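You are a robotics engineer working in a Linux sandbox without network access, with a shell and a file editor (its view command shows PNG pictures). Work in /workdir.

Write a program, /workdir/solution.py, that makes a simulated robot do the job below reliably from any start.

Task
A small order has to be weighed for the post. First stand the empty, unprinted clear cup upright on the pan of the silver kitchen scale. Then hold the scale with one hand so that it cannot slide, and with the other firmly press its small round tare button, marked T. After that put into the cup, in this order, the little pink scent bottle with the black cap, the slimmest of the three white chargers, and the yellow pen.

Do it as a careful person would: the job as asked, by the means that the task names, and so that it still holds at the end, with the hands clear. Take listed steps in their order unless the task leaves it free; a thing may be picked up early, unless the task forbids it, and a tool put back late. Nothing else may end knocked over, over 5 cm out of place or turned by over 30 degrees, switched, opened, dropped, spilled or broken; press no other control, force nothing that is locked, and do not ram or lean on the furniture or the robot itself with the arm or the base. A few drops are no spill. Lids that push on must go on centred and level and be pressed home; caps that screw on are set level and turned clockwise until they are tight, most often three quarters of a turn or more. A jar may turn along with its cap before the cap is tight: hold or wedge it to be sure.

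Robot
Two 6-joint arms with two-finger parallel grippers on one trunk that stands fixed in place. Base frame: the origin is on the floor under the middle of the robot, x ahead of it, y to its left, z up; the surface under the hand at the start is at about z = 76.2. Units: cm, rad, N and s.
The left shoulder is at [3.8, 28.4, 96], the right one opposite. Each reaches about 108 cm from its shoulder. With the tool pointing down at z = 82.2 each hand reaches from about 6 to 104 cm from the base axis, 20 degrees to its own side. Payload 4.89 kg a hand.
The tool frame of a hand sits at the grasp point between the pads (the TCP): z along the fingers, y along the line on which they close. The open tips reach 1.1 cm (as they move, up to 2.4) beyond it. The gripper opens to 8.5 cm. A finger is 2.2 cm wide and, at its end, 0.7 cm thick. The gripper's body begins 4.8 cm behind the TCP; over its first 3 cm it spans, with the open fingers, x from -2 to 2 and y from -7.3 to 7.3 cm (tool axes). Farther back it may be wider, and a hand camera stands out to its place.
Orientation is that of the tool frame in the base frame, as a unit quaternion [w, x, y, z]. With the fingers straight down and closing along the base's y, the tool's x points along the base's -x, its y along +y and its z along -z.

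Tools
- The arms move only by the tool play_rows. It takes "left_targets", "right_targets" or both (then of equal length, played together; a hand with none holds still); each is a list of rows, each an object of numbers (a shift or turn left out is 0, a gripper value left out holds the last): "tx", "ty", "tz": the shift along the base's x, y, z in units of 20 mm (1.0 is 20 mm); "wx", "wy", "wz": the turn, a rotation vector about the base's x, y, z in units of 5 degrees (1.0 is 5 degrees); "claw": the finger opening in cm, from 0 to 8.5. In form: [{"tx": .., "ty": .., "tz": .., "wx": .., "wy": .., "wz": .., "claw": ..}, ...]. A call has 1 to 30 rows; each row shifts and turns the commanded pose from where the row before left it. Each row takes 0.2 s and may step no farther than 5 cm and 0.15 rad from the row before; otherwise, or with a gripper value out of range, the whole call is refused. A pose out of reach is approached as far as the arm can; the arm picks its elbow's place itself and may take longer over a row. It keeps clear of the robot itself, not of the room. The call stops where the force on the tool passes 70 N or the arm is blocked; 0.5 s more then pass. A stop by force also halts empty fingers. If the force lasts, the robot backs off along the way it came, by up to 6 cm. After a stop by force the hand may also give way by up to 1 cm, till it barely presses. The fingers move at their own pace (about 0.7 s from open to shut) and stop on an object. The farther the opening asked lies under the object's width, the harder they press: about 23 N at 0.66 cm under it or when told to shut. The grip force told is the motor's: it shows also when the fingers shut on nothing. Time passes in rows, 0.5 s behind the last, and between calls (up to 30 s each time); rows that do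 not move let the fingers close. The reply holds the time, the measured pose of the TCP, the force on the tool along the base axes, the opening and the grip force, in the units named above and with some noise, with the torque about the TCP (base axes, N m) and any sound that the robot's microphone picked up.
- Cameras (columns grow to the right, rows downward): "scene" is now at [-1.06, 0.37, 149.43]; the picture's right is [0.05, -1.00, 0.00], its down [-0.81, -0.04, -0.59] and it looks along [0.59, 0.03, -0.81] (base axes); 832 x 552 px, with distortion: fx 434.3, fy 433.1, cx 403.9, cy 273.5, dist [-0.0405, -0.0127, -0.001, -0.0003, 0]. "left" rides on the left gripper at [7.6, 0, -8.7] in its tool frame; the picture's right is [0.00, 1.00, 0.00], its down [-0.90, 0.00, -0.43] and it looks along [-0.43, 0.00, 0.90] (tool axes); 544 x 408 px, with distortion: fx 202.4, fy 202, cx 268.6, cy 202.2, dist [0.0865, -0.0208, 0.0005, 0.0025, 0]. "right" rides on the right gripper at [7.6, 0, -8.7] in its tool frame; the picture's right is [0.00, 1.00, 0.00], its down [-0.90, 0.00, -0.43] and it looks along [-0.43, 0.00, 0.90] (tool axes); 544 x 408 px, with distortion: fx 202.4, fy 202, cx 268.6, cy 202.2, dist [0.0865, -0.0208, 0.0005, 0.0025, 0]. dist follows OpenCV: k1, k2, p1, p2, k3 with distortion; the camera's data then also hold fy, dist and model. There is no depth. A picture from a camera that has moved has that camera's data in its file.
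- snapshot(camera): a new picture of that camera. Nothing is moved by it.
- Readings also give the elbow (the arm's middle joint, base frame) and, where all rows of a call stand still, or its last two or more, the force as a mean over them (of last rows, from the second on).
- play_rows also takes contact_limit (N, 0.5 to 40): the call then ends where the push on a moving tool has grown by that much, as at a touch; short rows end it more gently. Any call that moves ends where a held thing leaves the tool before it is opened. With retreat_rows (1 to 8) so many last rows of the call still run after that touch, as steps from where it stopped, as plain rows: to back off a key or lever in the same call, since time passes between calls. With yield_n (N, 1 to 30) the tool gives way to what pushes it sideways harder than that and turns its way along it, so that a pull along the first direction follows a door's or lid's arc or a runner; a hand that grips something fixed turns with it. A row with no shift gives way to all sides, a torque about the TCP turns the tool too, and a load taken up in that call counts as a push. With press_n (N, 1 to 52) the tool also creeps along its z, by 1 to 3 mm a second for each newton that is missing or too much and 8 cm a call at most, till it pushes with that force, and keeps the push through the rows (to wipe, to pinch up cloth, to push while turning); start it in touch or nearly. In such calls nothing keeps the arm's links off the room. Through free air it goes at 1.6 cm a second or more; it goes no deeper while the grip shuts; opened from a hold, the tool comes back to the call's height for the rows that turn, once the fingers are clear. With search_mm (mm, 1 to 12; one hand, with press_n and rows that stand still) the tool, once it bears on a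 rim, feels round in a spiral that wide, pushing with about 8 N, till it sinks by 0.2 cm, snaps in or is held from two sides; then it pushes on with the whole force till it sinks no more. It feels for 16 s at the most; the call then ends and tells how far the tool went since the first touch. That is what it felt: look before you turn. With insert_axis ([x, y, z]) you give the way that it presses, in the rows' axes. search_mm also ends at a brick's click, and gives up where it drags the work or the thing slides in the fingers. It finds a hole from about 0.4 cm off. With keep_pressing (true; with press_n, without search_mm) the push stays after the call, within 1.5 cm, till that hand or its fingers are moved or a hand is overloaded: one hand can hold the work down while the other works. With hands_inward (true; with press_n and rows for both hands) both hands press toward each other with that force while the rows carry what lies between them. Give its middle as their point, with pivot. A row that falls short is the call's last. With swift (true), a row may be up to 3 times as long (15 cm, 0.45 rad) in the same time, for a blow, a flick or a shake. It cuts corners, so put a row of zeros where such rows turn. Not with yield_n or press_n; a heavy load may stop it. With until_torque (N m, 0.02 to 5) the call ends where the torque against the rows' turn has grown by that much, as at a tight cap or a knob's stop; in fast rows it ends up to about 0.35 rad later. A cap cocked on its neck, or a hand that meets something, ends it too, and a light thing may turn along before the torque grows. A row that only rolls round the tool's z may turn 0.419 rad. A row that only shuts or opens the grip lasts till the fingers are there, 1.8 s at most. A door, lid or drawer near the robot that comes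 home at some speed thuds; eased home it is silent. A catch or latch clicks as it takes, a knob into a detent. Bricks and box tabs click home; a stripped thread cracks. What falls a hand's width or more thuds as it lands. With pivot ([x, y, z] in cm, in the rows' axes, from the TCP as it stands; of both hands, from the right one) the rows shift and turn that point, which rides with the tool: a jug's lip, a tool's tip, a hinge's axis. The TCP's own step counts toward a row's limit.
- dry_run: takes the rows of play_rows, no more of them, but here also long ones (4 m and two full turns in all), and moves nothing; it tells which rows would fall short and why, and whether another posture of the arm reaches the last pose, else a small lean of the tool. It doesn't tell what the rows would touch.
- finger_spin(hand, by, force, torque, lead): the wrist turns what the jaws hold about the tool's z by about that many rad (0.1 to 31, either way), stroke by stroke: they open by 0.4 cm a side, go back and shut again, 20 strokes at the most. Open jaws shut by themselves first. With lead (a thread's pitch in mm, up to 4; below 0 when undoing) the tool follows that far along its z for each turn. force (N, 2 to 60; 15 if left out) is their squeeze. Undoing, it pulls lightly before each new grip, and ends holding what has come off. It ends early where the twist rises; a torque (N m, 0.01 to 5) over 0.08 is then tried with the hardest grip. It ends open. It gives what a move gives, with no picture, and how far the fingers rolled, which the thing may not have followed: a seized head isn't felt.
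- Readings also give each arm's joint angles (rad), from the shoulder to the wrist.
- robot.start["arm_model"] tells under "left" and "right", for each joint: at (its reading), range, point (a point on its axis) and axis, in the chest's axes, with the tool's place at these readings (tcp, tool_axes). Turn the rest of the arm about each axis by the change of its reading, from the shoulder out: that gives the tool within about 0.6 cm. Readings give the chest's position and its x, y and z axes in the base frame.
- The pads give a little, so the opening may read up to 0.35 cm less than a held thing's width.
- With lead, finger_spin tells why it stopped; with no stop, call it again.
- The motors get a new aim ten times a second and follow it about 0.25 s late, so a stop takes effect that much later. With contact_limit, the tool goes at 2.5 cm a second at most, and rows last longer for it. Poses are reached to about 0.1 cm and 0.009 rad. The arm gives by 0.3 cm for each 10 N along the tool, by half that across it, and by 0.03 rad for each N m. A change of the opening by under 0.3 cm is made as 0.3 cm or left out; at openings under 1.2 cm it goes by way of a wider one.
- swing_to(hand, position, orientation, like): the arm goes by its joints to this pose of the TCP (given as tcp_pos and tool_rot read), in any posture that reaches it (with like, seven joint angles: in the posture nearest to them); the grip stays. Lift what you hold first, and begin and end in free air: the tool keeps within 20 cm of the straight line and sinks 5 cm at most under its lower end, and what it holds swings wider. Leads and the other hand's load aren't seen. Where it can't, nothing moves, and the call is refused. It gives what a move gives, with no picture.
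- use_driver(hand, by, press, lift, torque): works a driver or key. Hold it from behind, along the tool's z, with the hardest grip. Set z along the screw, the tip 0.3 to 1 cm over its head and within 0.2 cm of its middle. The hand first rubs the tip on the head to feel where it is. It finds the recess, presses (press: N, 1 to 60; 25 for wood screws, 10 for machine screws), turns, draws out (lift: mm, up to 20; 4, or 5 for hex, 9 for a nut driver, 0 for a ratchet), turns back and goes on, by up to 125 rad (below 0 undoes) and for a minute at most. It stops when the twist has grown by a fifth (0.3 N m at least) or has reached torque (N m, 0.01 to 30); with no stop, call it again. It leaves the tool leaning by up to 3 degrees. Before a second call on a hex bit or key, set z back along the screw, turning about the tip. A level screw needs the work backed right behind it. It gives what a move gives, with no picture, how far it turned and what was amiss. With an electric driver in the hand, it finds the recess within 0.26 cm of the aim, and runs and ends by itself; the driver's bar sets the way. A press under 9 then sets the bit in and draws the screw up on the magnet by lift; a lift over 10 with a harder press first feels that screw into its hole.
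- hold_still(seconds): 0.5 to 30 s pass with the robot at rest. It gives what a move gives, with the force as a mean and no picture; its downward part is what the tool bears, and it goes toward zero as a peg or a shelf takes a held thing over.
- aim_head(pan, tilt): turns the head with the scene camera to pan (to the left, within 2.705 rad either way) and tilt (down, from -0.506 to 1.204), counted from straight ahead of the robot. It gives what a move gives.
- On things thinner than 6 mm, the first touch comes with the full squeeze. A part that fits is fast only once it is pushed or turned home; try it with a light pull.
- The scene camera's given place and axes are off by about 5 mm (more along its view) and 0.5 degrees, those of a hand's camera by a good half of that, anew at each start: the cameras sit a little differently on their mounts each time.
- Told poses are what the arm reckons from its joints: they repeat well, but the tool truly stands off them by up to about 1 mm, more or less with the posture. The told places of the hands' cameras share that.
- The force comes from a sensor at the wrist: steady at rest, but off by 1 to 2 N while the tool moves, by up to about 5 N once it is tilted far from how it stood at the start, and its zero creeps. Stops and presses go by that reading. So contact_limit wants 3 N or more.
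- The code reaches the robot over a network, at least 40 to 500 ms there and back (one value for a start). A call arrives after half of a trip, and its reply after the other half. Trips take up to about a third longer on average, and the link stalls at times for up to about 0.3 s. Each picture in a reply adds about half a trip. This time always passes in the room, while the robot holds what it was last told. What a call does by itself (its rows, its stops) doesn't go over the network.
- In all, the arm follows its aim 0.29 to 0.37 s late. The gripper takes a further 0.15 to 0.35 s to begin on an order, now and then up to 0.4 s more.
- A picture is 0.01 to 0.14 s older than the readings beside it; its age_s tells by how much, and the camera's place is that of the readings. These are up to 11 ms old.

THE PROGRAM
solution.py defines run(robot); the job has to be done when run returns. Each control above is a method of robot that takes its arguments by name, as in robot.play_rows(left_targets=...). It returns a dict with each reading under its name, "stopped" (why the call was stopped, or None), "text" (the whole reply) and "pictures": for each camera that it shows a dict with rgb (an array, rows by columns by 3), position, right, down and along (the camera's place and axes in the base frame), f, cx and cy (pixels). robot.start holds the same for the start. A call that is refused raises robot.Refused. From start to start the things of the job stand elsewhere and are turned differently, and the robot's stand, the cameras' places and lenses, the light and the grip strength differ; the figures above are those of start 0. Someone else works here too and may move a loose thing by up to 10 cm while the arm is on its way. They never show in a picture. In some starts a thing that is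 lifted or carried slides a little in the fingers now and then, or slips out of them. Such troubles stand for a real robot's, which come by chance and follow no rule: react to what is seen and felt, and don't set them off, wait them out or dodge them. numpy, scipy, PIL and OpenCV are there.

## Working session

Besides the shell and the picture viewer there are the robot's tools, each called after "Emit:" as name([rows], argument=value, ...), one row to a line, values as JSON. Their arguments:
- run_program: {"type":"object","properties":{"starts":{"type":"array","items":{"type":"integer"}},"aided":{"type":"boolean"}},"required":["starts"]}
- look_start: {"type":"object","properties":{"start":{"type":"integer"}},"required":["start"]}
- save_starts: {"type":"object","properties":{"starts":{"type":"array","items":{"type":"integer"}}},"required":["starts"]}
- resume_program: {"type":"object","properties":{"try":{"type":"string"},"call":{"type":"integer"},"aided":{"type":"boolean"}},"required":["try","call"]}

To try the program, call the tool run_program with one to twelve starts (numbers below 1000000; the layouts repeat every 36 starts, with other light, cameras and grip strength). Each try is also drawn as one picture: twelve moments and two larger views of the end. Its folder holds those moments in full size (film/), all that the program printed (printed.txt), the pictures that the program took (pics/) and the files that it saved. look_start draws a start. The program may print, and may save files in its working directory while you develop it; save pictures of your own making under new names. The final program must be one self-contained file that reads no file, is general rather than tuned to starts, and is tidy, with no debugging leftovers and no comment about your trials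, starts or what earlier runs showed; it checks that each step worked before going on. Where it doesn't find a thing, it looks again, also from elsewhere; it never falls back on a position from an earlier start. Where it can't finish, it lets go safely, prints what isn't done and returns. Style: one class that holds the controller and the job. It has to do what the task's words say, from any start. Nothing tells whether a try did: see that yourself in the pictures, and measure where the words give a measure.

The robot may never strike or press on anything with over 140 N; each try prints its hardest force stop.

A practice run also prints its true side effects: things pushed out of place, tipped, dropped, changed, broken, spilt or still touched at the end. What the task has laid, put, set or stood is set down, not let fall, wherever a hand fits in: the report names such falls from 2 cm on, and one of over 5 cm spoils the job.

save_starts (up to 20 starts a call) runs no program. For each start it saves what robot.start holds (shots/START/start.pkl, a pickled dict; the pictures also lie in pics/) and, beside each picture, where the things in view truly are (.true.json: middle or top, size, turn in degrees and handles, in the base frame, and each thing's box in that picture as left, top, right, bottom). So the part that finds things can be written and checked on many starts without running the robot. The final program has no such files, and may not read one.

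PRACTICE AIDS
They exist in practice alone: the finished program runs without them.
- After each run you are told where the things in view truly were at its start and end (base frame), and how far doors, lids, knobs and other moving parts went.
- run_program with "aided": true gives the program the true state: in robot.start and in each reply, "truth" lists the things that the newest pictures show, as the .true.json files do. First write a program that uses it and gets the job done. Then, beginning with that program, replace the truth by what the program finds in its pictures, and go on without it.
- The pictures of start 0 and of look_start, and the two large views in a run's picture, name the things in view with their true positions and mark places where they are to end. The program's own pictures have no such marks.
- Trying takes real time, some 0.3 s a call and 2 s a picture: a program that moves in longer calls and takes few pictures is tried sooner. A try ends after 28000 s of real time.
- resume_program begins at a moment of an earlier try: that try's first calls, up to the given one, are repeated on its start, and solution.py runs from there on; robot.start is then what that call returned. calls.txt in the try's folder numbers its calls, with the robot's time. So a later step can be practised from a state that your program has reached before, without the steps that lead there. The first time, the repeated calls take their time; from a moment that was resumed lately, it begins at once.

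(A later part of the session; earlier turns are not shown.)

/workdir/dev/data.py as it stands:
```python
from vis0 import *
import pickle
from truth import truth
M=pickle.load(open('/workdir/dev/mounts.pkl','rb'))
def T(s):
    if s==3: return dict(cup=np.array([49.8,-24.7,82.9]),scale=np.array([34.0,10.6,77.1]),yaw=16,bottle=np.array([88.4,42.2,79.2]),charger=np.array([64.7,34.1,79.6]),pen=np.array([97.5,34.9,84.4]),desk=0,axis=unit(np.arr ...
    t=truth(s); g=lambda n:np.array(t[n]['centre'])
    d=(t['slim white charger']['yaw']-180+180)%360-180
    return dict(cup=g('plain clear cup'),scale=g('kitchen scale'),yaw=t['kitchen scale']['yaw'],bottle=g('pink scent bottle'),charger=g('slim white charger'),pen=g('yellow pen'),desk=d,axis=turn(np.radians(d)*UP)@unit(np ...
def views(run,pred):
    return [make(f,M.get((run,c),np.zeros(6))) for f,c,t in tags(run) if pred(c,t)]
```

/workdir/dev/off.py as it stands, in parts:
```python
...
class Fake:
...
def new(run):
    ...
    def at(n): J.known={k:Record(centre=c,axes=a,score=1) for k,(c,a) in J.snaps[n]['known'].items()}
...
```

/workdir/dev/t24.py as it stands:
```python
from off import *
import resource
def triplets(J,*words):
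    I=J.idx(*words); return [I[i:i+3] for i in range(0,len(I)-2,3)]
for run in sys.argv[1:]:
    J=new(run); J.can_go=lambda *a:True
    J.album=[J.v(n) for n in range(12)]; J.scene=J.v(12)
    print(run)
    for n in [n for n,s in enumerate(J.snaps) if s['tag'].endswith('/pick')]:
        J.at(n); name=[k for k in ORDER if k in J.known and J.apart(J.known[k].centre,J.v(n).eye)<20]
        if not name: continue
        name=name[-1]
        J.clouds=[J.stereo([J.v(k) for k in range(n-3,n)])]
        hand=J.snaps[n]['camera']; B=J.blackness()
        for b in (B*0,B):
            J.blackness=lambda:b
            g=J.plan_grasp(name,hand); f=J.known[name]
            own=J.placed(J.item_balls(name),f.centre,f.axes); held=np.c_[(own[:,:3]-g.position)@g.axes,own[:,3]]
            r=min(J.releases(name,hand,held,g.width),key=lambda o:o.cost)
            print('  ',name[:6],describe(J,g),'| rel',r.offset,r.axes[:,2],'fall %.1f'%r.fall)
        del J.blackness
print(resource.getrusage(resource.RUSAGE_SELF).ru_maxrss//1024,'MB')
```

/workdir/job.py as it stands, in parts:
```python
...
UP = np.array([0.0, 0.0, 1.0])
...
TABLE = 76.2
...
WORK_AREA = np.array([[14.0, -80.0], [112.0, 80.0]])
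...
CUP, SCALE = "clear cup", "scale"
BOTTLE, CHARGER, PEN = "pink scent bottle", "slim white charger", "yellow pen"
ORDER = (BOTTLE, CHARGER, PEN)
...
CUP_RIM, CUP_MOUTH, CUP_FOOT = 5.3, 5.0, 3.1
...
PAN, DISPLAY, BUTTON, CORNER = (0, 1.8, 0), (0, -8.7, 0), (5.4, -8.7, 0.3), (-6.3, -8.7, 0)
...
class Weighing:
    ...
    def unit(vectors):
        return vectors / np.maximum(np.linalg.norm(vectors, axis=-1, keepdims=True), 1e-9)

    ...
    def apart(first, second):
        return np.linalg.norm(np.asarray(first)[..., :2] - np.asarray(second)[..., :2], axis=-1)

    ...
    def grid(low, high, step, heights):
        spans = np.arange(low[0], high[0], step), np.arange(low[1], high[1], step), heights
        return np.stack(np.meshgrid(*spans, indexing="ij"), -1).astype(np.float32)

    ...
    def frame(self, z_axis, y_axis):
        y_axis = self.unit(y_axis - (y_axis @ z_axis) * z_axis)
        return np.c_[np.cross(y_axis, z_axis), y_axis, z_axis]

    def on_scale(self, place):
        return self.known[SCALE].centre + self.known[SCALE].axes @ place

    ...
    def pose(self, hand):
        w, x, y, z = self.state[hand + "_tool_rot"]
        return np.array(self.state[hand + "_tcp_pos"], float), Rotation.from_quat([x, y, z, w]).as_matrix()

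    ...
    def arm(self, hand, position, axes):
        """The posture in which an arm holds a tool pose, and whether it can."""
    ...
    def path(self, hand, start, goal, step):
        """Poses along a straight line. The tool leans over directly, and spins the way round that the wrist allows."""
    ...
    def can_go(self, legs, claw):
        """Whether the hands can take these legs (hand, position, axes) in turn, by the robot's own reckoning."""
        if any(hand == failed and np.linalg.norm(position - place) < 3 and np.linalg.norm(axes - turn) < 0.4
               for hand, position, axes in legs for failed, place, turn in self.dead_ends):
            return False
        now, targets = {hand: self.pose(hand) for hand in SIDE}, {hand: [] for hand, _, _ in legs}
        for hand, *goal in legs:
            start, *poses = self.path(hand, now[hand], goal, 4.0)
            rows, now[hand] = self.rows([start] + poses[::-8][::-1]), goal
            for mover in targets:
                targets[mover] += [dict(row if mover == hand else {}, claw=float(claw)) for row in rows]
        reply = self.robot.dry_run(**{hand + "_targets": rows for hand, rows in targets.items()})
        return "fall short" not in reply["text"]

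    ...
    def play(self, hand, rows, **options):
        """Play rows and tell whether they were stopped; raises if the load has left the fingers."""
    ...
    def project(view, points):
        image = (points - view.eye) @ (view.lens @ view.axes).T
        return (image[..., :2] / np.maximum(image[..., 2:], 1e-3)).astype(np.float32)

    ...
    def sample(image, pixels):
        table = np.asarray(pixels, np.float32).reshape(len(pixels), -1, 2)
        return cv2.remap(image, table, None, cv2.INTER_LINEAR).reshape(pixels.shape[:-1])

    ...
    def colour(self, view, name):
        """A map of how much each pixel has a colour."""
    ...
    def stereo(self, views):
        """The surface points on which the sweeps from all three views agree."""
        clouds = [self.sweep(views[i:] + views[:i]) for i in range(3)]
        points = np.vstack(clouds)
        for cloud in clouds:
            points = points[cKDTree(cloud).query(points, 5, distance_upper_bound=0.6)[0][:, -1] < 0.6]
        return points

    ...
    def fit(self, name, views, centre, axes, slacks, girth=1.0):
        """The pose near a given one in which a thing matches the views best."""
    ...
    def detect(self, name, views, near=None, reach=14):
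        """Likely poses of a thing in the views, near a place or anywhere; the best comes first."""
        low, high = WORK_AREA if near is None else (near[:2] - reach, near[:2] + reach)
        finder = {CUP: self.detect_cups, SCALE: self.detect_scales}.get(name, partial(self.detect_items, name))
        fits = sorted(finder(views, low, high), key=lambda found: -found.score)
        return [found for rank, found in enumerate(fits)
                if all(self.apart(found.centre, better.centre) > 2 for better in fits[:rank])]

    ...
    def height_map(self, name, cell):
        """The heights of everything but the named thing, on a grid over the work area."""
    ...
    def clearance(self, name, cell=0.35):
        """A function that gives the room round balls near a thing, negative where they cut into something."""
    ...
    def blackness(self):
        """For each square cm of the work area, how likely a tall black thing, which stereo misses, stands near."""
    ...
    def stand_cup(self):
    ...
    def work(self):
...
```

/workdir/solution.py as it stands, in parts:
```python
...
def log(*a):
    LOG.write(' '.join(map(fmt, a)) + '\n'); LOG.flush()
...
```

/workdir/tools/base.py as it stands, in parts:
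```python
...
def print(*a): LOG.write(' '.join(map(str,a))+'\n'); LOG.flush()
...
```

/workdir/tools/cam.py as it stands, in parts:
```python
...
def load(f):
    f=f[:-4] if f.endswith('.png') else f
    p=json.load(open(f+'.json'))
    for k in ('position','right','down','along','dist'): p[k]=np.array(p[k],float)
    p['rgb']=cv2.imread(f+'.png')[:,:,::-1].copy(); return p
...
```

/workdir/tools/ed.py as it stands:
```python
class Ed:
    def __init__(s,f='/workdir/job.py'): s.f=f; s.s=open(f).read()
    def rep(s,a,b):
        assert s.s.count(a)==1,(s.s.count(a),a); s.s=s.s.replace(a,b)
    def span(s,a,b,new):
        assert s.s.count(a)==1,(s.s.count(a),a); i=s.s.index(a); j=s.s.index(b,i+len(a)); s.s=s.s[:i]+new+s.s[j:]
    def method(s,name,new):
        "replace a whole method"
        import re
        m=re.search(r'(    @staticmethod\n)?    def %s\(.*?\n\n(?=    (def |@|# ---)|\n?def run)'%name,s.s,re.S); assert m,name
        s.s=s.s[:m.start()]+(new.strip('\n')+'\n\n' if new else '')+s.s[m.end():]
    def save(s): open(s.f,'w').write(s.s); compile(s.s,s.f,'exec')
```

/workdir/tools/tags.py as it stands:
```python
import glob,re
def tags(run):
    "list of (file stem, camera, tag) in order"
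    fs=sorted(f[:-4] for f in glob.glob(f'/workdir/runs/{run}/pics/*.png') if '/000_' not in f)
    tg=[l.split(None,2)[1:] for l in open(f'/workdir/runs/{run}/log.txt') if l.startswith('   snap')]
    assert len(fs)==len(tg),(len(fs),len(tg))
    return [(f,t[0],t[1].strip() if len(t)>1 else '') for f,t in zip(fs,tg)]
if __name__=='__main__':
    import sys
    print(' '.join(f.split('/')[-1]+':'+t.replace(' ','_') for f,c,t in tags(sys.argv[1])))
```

```bash
cd /workdir && export OMP_NUM_THREADS=1 OPENBLAS_NUM_THREADS=1 && for r in runs/020_* runs/021_*; do echo $(basename $r) $(grep -A3 -E "^grip (right|left) 0 0\.[2-7]" $r/log.txt | grep ^go | awk '{printf "%s %s %s ",$3,$4,$5}'); done; cat > dev/t26.py <<'E'
from off import *
ims=[]
for run in ('020_start1097','021_start1169','021_start1133','020_start1077','021_start1115','021_start1095'):
    J=new(run); A=[J.v(n) for n in range(13)]
    row=[]
    n=[n for n,s in enumerate(J.snaps) if s['tag'].endswith('/pick')][-1]
    V=A+[J.v(k) for k in range(n-3,n)]; J.at(n); pen=J.known[PEN].centre
    cells=J.grid(*WORK_AREA,1.0,[TABLE+17])[:,:,0]; seen=dark=0
    for v in V:
        px=J.project(v,cells); sh=J.sample(v.usable,px); seen=seen+sh; dark=dark+sh*J.sample(J.colour(v,'dark'),px)
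    m=cv2.GaussianBlur(np.float32(dark>=0.8*seen),(0,0),2)>.5
    m&=cells[...,0]>55
    d=ndimage.distance_transform_edt(m)
    im=cv2.applyColorMap(np.clip(d*10,0,255).astype(np.uint8),cv2.COLORMAP_TURBO); im[~m]=0
    im=cv2.resize(im,None,fx=4,fy=4,interpolation=0)
    cv2.circle(im,(int(4*(pen[1]+80)),int(4*(pen[0]-14))),3,(255,0,255),-1)
    out=[]
    for z,p in (((.36,-.54,-.76),pen+UP),((.38,-.07,-.92),pen+UP),((.43,.39,-.81),pen+UP),((.5,-.28,-.82) if pen[1]>40 else (.05,-.54,-.84),J.snaps[J.idx('put_in_cup')[0]-1]['known'][BOTTLE][0]+5*UP)):
        z=J.unit(np.array(z)); a=J.arm('left',p,J.frame(z,np.array([0,1.,0])))
        for q in a.joints[1:]: cv2.circle(im,(int(4*(q[1]+80)),int(4*(q[0]-14))),3,(255,255,255),-1)
        out.append(J.sample(np.float32(d),np.array(a.joints[1:])[:,1::-1]-WORK_AREA[0,::-1]))
    print(run,*out)
    ims.append(im[::-1,::-1])
cv2.imwrite('/tmp/c.png',np.vstack([np.hstack(ims[:3]),np.hstack(ims[3:])]))
E
cd dev && python t26.py
```

```text
020_start1069 [39.72 -27.9 103.55] [35.58 -11.43 103.55] [31.45 11.04 92.85]
020_start1070 [37.16 -37.88 92.48] [41.44 -24.38 93.09] [39.72 13.12 93.09]
020_start1071 [29.22 -31.68 104.32] [31.26 -20.83 104.32] [33.3 8.01 94.86]
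020_start1072 [31.18 -40.18 92.65] [32.3 -31.02 93.25] [33.42 -3.86 93.25]
020_start1073 [39.35 -18.98 104.45] [40.41 -2.17 104.45] [35.48 14.64 92.86]
020_start1074 [30.24 -27.77 94.45] [30.27 -17.76 94.45] [36.29 4.25 92.85]
020_start1075 [30.9 -31.29 92.62] [31.04 -22.58 92.85] [37.18 10.14 92.85]
020_start1076 [37.8 -33.62 92.73] [38.62 -7.65 92.85] [33.45 6.32 92.85]
020_start1077 [34.65 -32.06 104.42] [37.94 -24.96 104.42] [35.23 6.13 104.42]
020_start1078 [35.25 -36.32 92.51] [37.01 -26.27 93.13] [32.76 7.78 93.13]
020_start1079 [38.77 -18.65 93.21] [38.05 8.1 93.21] [37.32 10.85 92.85]
020_start1097 [103.31 -53.03 104.81] [87.09 -26.52 104.81] [70.88 -24.01 92.85]
021_start1092 [39.52 -40.51 92.59] [39.48 -29.48 92.85] [33.45 -0.46 92.85]
021_start1094 [42.93 -31.94 103.98] [40.19 2.14 103.98] [37.45 12.23 92.85]
021_start1095 [30.85 -26.18 92.59] [30.86 -20.59 92.85] [36.86 3.0 92.85]
021_start1098 [53.24 -24.26 104.83] [38.91 7.08 104.83] [36.59 14.42 93.23]
021_start1101 [30.19 -29.82 104.33] [28.38 -19.81 104.33] [32.56 -3.8 104.33]
021_start1102 [30.75 -29.8 104.41] [30.78 -22.48 104.41] [30.82 2.83 104.41]
021_start1111 [31.14 -31.52 92.53] [31.1 -25.65 92.85] [31.19 -31.65 104.34] [31.13 -25.72 104.34] [37.06 10.22 104.34]
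021_start1115 [42.38 -25.48 93.57] [40.46 -1.16 93.57] [38.54 11.15 93.57]
021_start1133 [92.93 -45.08 92.57] [89.78 -30.47 92.85] [68.62 -15.85 92.85]
021_start1169 [93.02 -45.25 92.58] [92.79 -33.59 92.85] [68.56 -15.94 92.85]
020_start1097 [11.23  4.1   3.88] [3.16 0.   0.  ] [0.05 0.   0.  ] [0. 0. 0.]
021_start1169 [11.55  5.07  3.48] [3.35 0.   0.  ] [0.19 0.   0.  ] [2.5 0.  0. ]
021_start1133 [10.81  4.82  3.46] [3.27 0.   0.  ] [0. 0. 0.] [1.09 0.   0.  ]
020_start1077 [0. 0. 0.] [0. 0. 0.] [0. 0. 0.] [0.   0.   0.59]
021_start1115 [0.   0.   0.07] [0. 0. 0.] [0. 0. 0.] [0.   0.   1.84]
021_start1095 [0. 0. 0.] [0. 0. 0.] [0. 0. 0.] [0.  0.  1.3]
```

View /tmp/c.png

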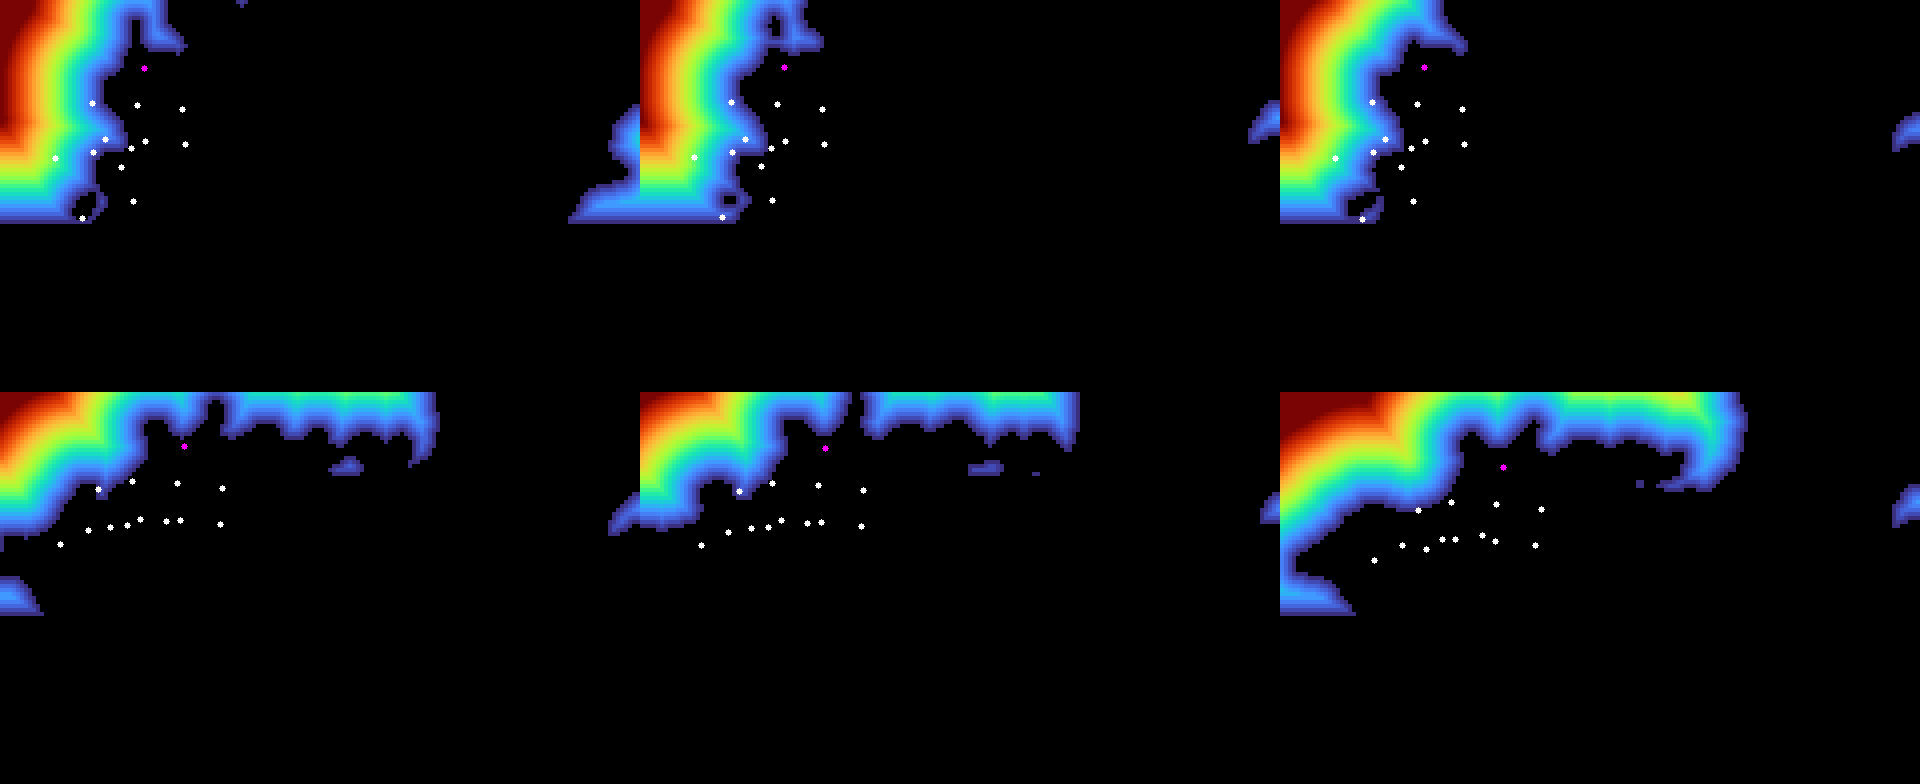

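```bash
cd /workdir && export OMP_NUM_THREADS=1 OPENBLAS_NUM_THREADS=1 && cat > dev/t27.py <<'E'
from off import *
ims=[]
for run in ('020_start1069','020_start1071','020_start1077','021_start1094','021_start1101','021_start1102','020_start1097','021_start1098'):
    J=new(run); n=[k for k,s in enumerate(J.snaps) if s['tag'].endswith('stand_cup')]
    first=[k for k in n if k+1 in n][0]
    I=[k for k in J.idx('stand_cup','look_round') if k<first]
    J.clouds=[J.stereo([J.v(k) for k in I[i:i+3]]) for i in range(0,len(I),3)]
    J.at(first+1); H=J.height_map(CUP,1.0)
    im=cv2.applyColorMap(np.clip((H-TABLE)*14,0,255).astype(np.uint8),cv2.COLORMAP_TURBO); im=cv2.resize(im,None,fx=4,fy=4,interpolation=0)
    c=J.known[CUP].centre; cv2.circle(im,(int(4*(c[1]+80.5)),int(4*(c[0]-13.5))),int(4*5.3),(255,255,255))
    P=np.vstack(J.clouds); d=J.apart(P,c); k=(d>6.5)&(d<16)&(P[:,2]>TABLE+4)
    print(run,len(J.clouds),k.sum(),[int(((J.apart(Q,c)>6.5)&(J.apart(Q,c)<16)&(Q[:,2]>TABLE+4)).sum()) for Q in J.clouds],np.percentile(d[k],(0,50,100)) if k.any() else '',np.percentile(P[k,2],(0,50,100)) if k.any() else '')
    ims.append(im[::-1,::-1][:,160:])
cv2.imwrite('/tmp/c.png',np.vstack([np.hstack(ims[:4]),np.hstack(ims[4:])]))
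E
cd dev && python t27.py
```

```text
020_start1069 2 0 [0, 0]  
020_start1071 2 278 [0, 278] [ 6.53 10.81 13.17] [80.2 80.2 90.2]
020_start1077 2 23 [0, 23] [6.5  6.53 6.64] [89.4 89.8 90.2]
021_start1094 2 11 [0, 11] [6.5  6.53 6.6 ] [89.4 89.4 89.4]
021_start1101 2 75 [0, 75] [ 6.51 11.84 12.69] [80.2 80.2 92.2]
021_start1102 2 134 [0, 134] [ 6.51 15.03 15.99] [80.2 80.2 89.8]
020_start1097 4 4373 [0, 4373, 0, 0] [ 6.5  11.7  14.09] [80.2 89.8 90.6]
021_start1098 4 5030 [0, 5026, 0, 4] [ 6.5  11.08 15.92] [80.2 89.8 91. ]
```

View /tmp/c.png

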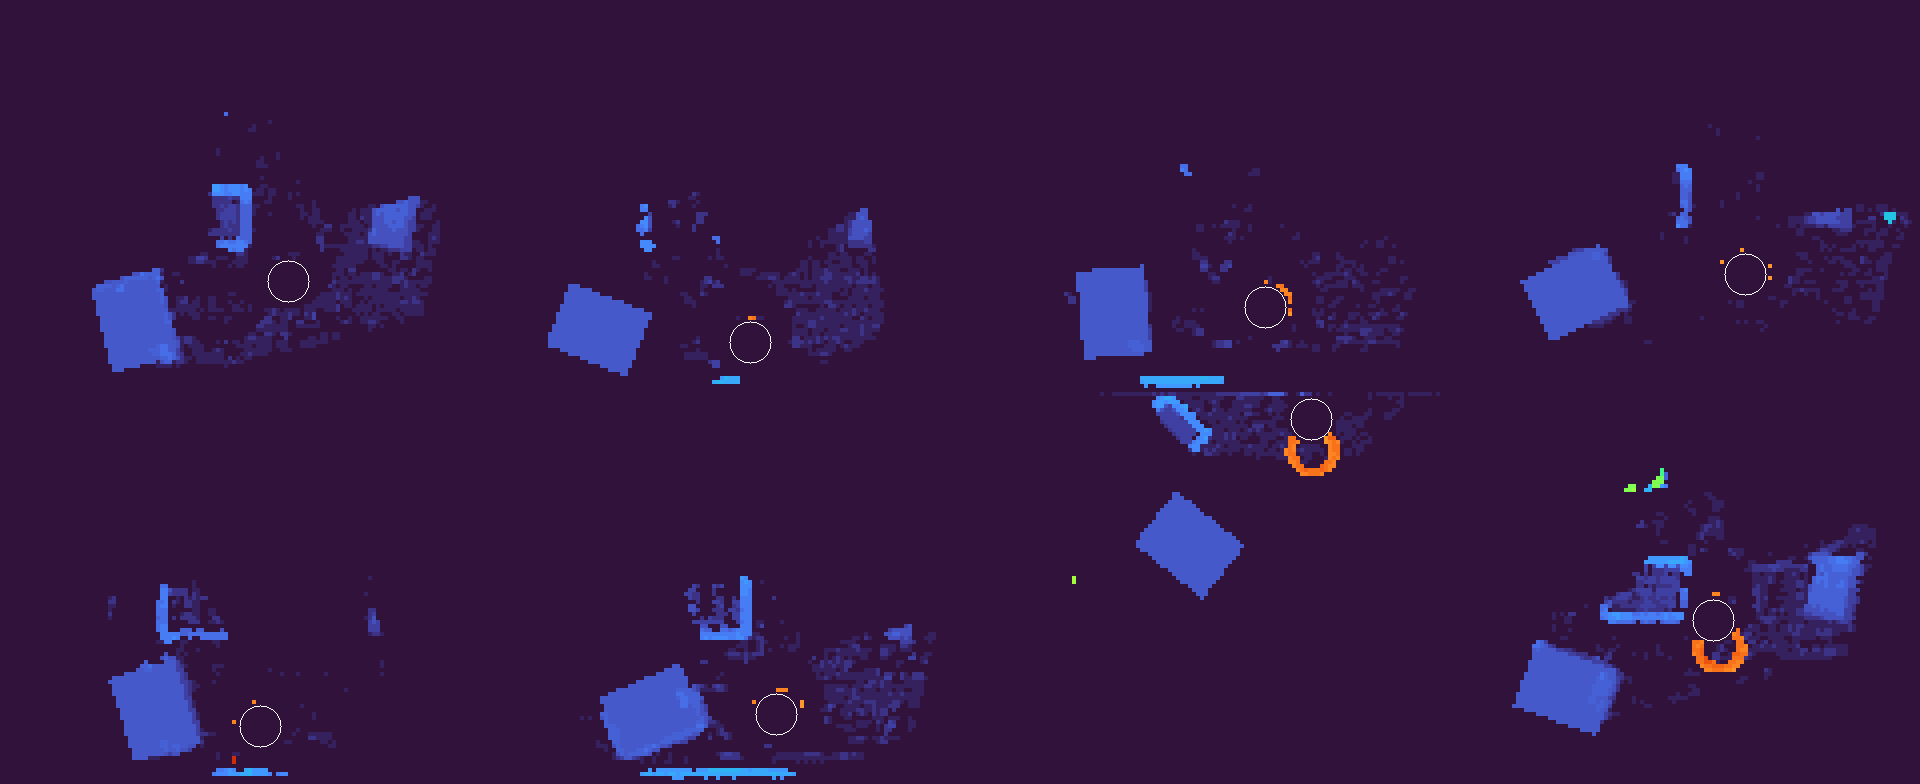

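```bash
cd /workdir && export OMP_NUM_THREADS=1 OPENBLAS_NUM_THREADS=1 && cat > /tmp/e.py <<'E'
import sys; sys.path.insert(0,'/workdir/tools')
from ed import Ed
e=Ed()
e.method('blackness','''
    def darkness(self, views):
        """For each square cm of the work area, how deep it lies in the part at the back where all views show
        only black at the height of a hand. Tall black things, which stereo misses, stand there."""
        cells = self.grid(*WORK_AREA, 1.0, [TABLE + 17])[:, :, 0]
        doubt = 0
        for view in views:
            pixels = self.project(view, cells)
            doubt += self.sample(view.usable, pixels) * (0.8 - self.sample(self.colour(view, "dark"), pixels))
        dark = (cv2.GaussianBlur(np.float32(doubt <= 0), (0, 0), 2) > 0.5) & (cells[..., 0] > 55)
        return np.float32(ndimage.distance_transform_edt(dark))
''')
e.rep("        found, room, blackness, options = self.known[name], self.clearance(name), self.blackness(), []\n",
"""        found, room, options = self.known[name], self.clearance(name), []
        darkness = self.darkness([*self.album, self.scene, *found.views])
""")
e.rep("8 * self.sample(blackness, wrist).max()**3","(self.sample(darkness, wrist).max() / 3)**2")
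e.rep("points = points[self.apart(points, rim) > CUP_RIM + 1.2]","points = points[self.apart(points, rim) > CUP_RIM + (2.7 if name == CUP else 1.2)]")
e.rep('''    def stand_cup(self):
''','''    def stand_cup(self):
        self.clouds = []
''')
e.rep("closer = self.fit(name, views, found.centre, found.axes, (0.3, 0)) if views else found","closer = self.detect(name, views, found.centre, 3)[0] if views else found")
e.rep("plan.fall + short < 4.5 or","plan.fall + short < min(3.3 + 0.6 * attempt, 4.5) or")
e.save()
E
python /tmp/e.py; python - <<'E'
import re
s=open('/workdir/dev/t24.py').read()
s=s.replace("hand=J.snaps[n]['camera']; B=J.blackness()\n        for b in (B*0,B):\n            J.blackness=lambda:b\n","hand=J.snaps[n]['camera']; V=[J.v(k) for k in range(n-3,n)]\n        if name==CHARGER: J.known[name]=J.detect(name,V,J.known[name].centre,3)[0]; print(J.known[name].score,J.known[name].centre,J.known[name].axes[:,2])\n        J.known[name].views=V\n        if 1:\n").replace("        del J.blackness\n","")
open('/workdir/dev/t24.py','w').write(s)
E
cd dev && (python t24.py 021_start1169 021_start1133 021_start1094 > /tmp/a.txt 2>&1 & python t24.py 020_start1097 021_start1098 021_start1115 > /tmp/b.txt 2>&1; wait; cat /tmp/a.txt /tmp/b.txt | cut -c1-150)
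```

```text
021_start1169
   pink s pos [81.63 43.73 83.94] z [ 0.54 -0.53 -0.65] y [-0.71 -0.71 -0.01] w 2.5+1.9 cost 0.94 | rel [ 0.   -1.46 -0.52] [-0.   -0.64 -0.77] fall 4
0.8172266483306885 [71.76 20.87 79.49] [-0.71 -0.7   0.  ]
   slim w pos [71.19 20.31 80.79] z [ 0.  0. -1.] y [0.71 0.7  0.  ] w 6.0+1.1 cost 3.17 | rel [ 0.92 -0.53  1.65] [ 0.3  -0.17 -0.94] fall 12.1
0.8273035486539205 [71.71 21.01 79.43] [-0.71 -0.7   0.  ]
   slim w pos [71.14 20.45 80.73] z [ 0.  0. -1.] y [0.71 0.7  0.  ] w 6.0+1.1 cost 1.95 | rel [ 0.92 -0.53  1.65] [ 0.3  -0.17 -0.94] fall 12.1
   yellow pos [94.41 44.08 90.84] z [ 0.38 -0.07 -0.92] y [0.19 0.98 0.  ] w 1.1+1.9 cost 1.35 | rel [ 1.72 -0.13  1.56] [ 0.43 -0.25 -0.87] fall 0.0
021_start1133
   pink s pos [81.57 43.51 84.59] z [ 0.39 -0.42 -0.82] y [0.74 0.67 0.01] w 2.5+1.9 cost 1.45 | rel [ 1.03 -0.6  -0.83] [ 0.43 -0.25 -0.87] fall 3.7
0.8259439468383789 [71.73 20.93 79.74] [-0.71 -0.7  -0.  ]
   slim w pos [71.16 20.36 81.03] z [ 0.  0. -1.] y [0.71 0.7  0.  ] w 6.0+1.1 cost 4.02 | rel [ 0.92 -0.53  1.65] [ 0.3  -0.17 -0.94] fall 12.1
   yellow pos [94.33 44.06 91.02] z [ 0.4  -0.09 -0.91] y [0.23 0.97 0.  ] w 1.1+1.9 cost 1.56 | rel [ 1.72 -0.13  1.56] [ 0.43 -0.25 -0.87] fall 0.0
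021_start1094
   pink s pos [88.49 38.03 84.29] z [ 0.05 -0.55 -0.83] y [1.   0.07 0.01] w 2.5+1.9 cost 0.85 | rel [ 1.03 -0.6  -0.83] [ 0.43 -0.25 -0.87] fall 3.7
0.8262514472007751 [65.56 29.09 79.36] [-1.    0.01  0.  ]
   slim w pos [64.76 29.1  80.65] z [ 0.  0. -1.] y [-1.    0.01  0.  ] w 6.0+1.1 cost 4.31 | rel [ 1.3  -0.75  1.99] [-0. -0. -1.] fall 12.3
   yellow pos [97.46 29.22 90.97] z [ 0.37 -0.15 -0.92] y [-0.56 -0.82 -0.09] w 1.1+1.9 cost 0.74 | rel [1.28 0.13 1.56] [-0.43  0.25 -0.87] fall 0.0
376 MB
020_start1097
   pink s pos [81.55 43.36 84.71] z [ 0.43 -0.38 -0.82] y [0.67 0.74 0.01] w 2.5+1.9 cost 0.54 | rel [ 1.03 -0.6  -0.83] [ 0.43 -0.25 -0.87] fall 3.7
0.615000385988059 [72.02 20.67 79.57] [-0.76 -0.64  0.1 ]
   slim w pos [71.2  20.41 80.9 ] z [ 0.17 -0.2  -0.97] y [ 0.76  0.65 -0.  ] w 6.0+1.1 cost 2.93 | rel [ 0.82 -0.48  1.61] [ 0.37 -0.21 -0.91] fall 1
0.6158395702313118 [71.76 20.97 79.49] [-0.76 -0.65  0.04]
   slim w pos [70.93 20.71 80.78] z [ 0.17 -0.2  -0.97] y [0.76 0.65 0.  ] w 6.0+1.1 cost 3.32 | rel [ 0.82 -0.48  1.61] [ 0.37 -0.21 -0.91] fall 12.0
   yellow pos [94.31 43.93 91.18] z [ 0.37 -0.07 -0.92] y [0.19 0.98 0.  ] w 1.1+1.9 cost 1.35 | rel [ 1.72 -0.13  1.56] [ 0.43 -0.25 -0.87] fall 0.0
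021_start1098
   pink s pos [88.28 38.14 84.49] z [ 0.18 -0.54 -0.82] y [0.96 0.26 0.04] w 2.5+1.9 cost 0.50 | rel [ 1.03 -0.6  -0.83] [ 0.43 -0.25 -0.87] fall 3.7
0.8397957682609558 [65.72 29.18 79.43] [-1.    0.    0.08]
   slim w pos [64.92 29.52 80.74] z [-0.   -0.26 -0.97] y [-1.  0.  0.] w 6.0+1.1 cost 3.82 | rel [-1.3   0.75  1.99] [-0. -0. -1.] fall 12.2
   yellow pos [97.49 28.69 91.  ] z [ 0.46  0.2  -0.86] y [-0.05  0.98  0.2 ] w 1.1+1.9 cost 0.34 | rel [ 1.72 -0.13  1.56] [ 0.43 -0.25 -0.87] fall 0
021_start1115
   pink s pos [88.1  42.84 84.97] z [ 0.11 -0.54 -0.83] y [0.99 0.13 0.04] w 2.5+1.9 cost 0.66 | rel [ 1.03 -0.6  -0.83] [ 0.43 -0.25 -0.87] fall 3.7
0.8374512195587158 [65.55 33.92 79.87] [-1.    0.01  0.  ]
   slim w pos [64.75 33.93 81.16] z [ 0.  0. -1.] y [-1.    0.01  0.  ] w 6.0+1.1 cost 3.63 | rel [ 1.3  -0.75  1.99] [-0. -0. -1.] fall 12.3
   yellow pos [97.07 32.96 91.38] z [ 0.43  0.43 -0.79] y [-0.48  0.85  0.2 ] w 1.1+1.9 cost 0.38 | rel [ 1.72 -0.13  1.56] [ 0.43 -0.25 -0.87] fall 0
378 MB
```

```bash
cd /workdir && cat tools/build.py && sed -i 's/np.linalg.norm(position - place) < 3 and/np.linalg.norm(position - place) < 5 and/' job.py && cat > dev/drops.py <<'E'


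class Dropper(Logged):
    """Practice: lets each item fall once at a random point of its way."""
    def __init__(s, robot):
        super().__init__(robot)
        s.rng = np.random.default_rng(int(np.asarray(robot.start['pictures']['scene']['rgb']).sum()) % 100000)
        s.todo = set(DROP); s.left = None
    def take_up(s, name, hand, width, balls):
        super().take_up(name, hand, width, balls); s.left = None
        if name in s.todo:
            s.todo.discard(name)
            goal = s.on_scale(PAN); s.left = s.rng.uniform(0.05, 1.0) * (s.apart(s.pose(hand)[0], goal) + (4 if name == CUP else 25))
    def move(s, hand, position, axes=None, claw=None, step=4.0):
        if s.load and s.left is not None and s.load.hand == hand:
            start = s.pose(hand); d = np.linalg.norm(position - start[0])
            if d > s.left:
                poses = s.path(hand, start, (position, start[1] if axes is None else axes), step)
                rows = s.rows(poses[:max(2, int(len(poses) * s.left / d) + 1)]); s.left = None
                rows[max(0, len(rows) - 2)]['claw'] = s.load.width + 1.2
                load, s.load = s.load, None
                s.play(hand, rows); s.play(hand, [{'claw': 0.0}, {}, {}]) if s.pose(hand)[0][2] > 96 else None
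                s.trail[load.name].insert(0, s.pose(hand)[0] * [1, 1, 0] + (TABLE + 2) * UP)
                log('FORCED', load.name, s.pose(hand)[0])
                raise RuntimeError(f"the {load.name} was dropped for practice")
            s.left -= d
        super().move(hand, position, axes, claw, step)

DROP = ORDER
def run(robot):
    Dropper(robot).work()
E
python tools/build.py drops && tail -5 solution.py
```

```text
import sys
s=open('/workdir/job.py').read()
if sys.argv[1]!='clean':
    s=s[:s.index('\n\ndef run(robot):')]+open('/workdir/dev/logged.py').read()
    if sys.argv[1]!='dev': s+=open('/workdir/dev/%s.py'%sys.argv[1]).read()
open('/workdir/solution.py','w').write(s)
        super().move(hand, position, axes, claw, step)

DROP = ORDER
def run(robot):
    Dropper(robot).work()
```

```bash
cd /workdir && ls && ls dev tools && wc -l job.py solution.py && cat dev/drops.py && cat tools/build.py && ls -d runs* tries* 2>/dev/null
```

```text
dev
job.py
pics
runs
shots
solution.py
start0
tools
view
dev:
aided1.py
collect.py
data.py
drops.py
inks.pkl
job_ctx5.py
logged.py
mounts.pkl
off.py
probe.py
set1.out
set1.pkl
set1.py
t1.py
t10.py
t11.py
t12.py
t13.py
t14.py
t15.py
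t16.py
t17.py
t2.py
t20.py
t21.py
t22.py
t23.py
t24.py
t25.py
t26.py
t27.py
t3.py
t4.py
t5.py
t6.py
t7.py
t8.py
t9.py
vis0.py
vis1.py
vis2.py
vis3.py
vis4.py

tools:
base.py
build.py
cam.py
ed.py
mont.py
sum.py
tags.py
truth.py
  1313 job.py
  1427 solution.py
  2740 total


class Dropper(Logged):
    """Practice: lets each item fall once at a random point of its way."""
    def __init__(s, robot):
        super().__init__(robot)
        s.rng = np.random.default_rng(int(np.asarray(robot.start['pictures']['scene']['rgb']).sum()) % 100000)
        s.todo = set(DROP); s.left = None
    def take_up(s, name, hand, width, balls):
        super().take_up(name, hand, width, balls); s.left = None
        if name in s.todo:
            s.todo.discard(name)
            goal = s.on_scale(PAN); s.left = s.rng.uniform(0.05, 1.0) * (s.apart(s.pose(hand)[0], goal) + (4 if name == CUP else 25))
    def move(s, hand, position, axes=None, claw=None, step=4.0):
        if s.load and s.left is not None and s.load.hand == hand:
            start = s.pose(hand); d = np.linalg.norm(position - start[0])
            if d > s.left:
                poses = s.path(hand, start, (position, start[1] if axes is None else axes), step)
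                rows = s.rows(poses[:max(2, int(len(poses) * s.left / d) + 1)]); s.left = None
                rows[max(0, len(rows) - 2)]['claw'] = s.load.width + 1.2
                load, s.load = s.load, None
                s.play(hand, rows); s.play(hand, [{'claw': 0.0}, {}, {}]) if s.pose(hand)[0][2] > 96 else None
                s.trail[load.name].insert(0, s.pose(hand)[0] * [1, 1, 0] + (TABLE + 2) * UP)
                log('FORCED', load.name, s.pose(hand)[0])
                raise RuntimeError(f"the {load.name} was dropped for practice")
            s.left -= d
        super().move(hand, position, axes, claw, step)

DROP = ORDER
def run(robot):
    Dropper(robot).work()
import sys
s=open('/workdir/job.py').read()
if sys.argv[1]!='clean':
    s=s[:s.index('\n\ndef run(robot):')]+open('/workdir/dev/logged.py').read()
    if sys.argv[1]!='dev': s+=open('/workdir/dev/%s.py'%sys.argv[1]).read()
open('/workdir/solution.py','w').write(s)
runs
```

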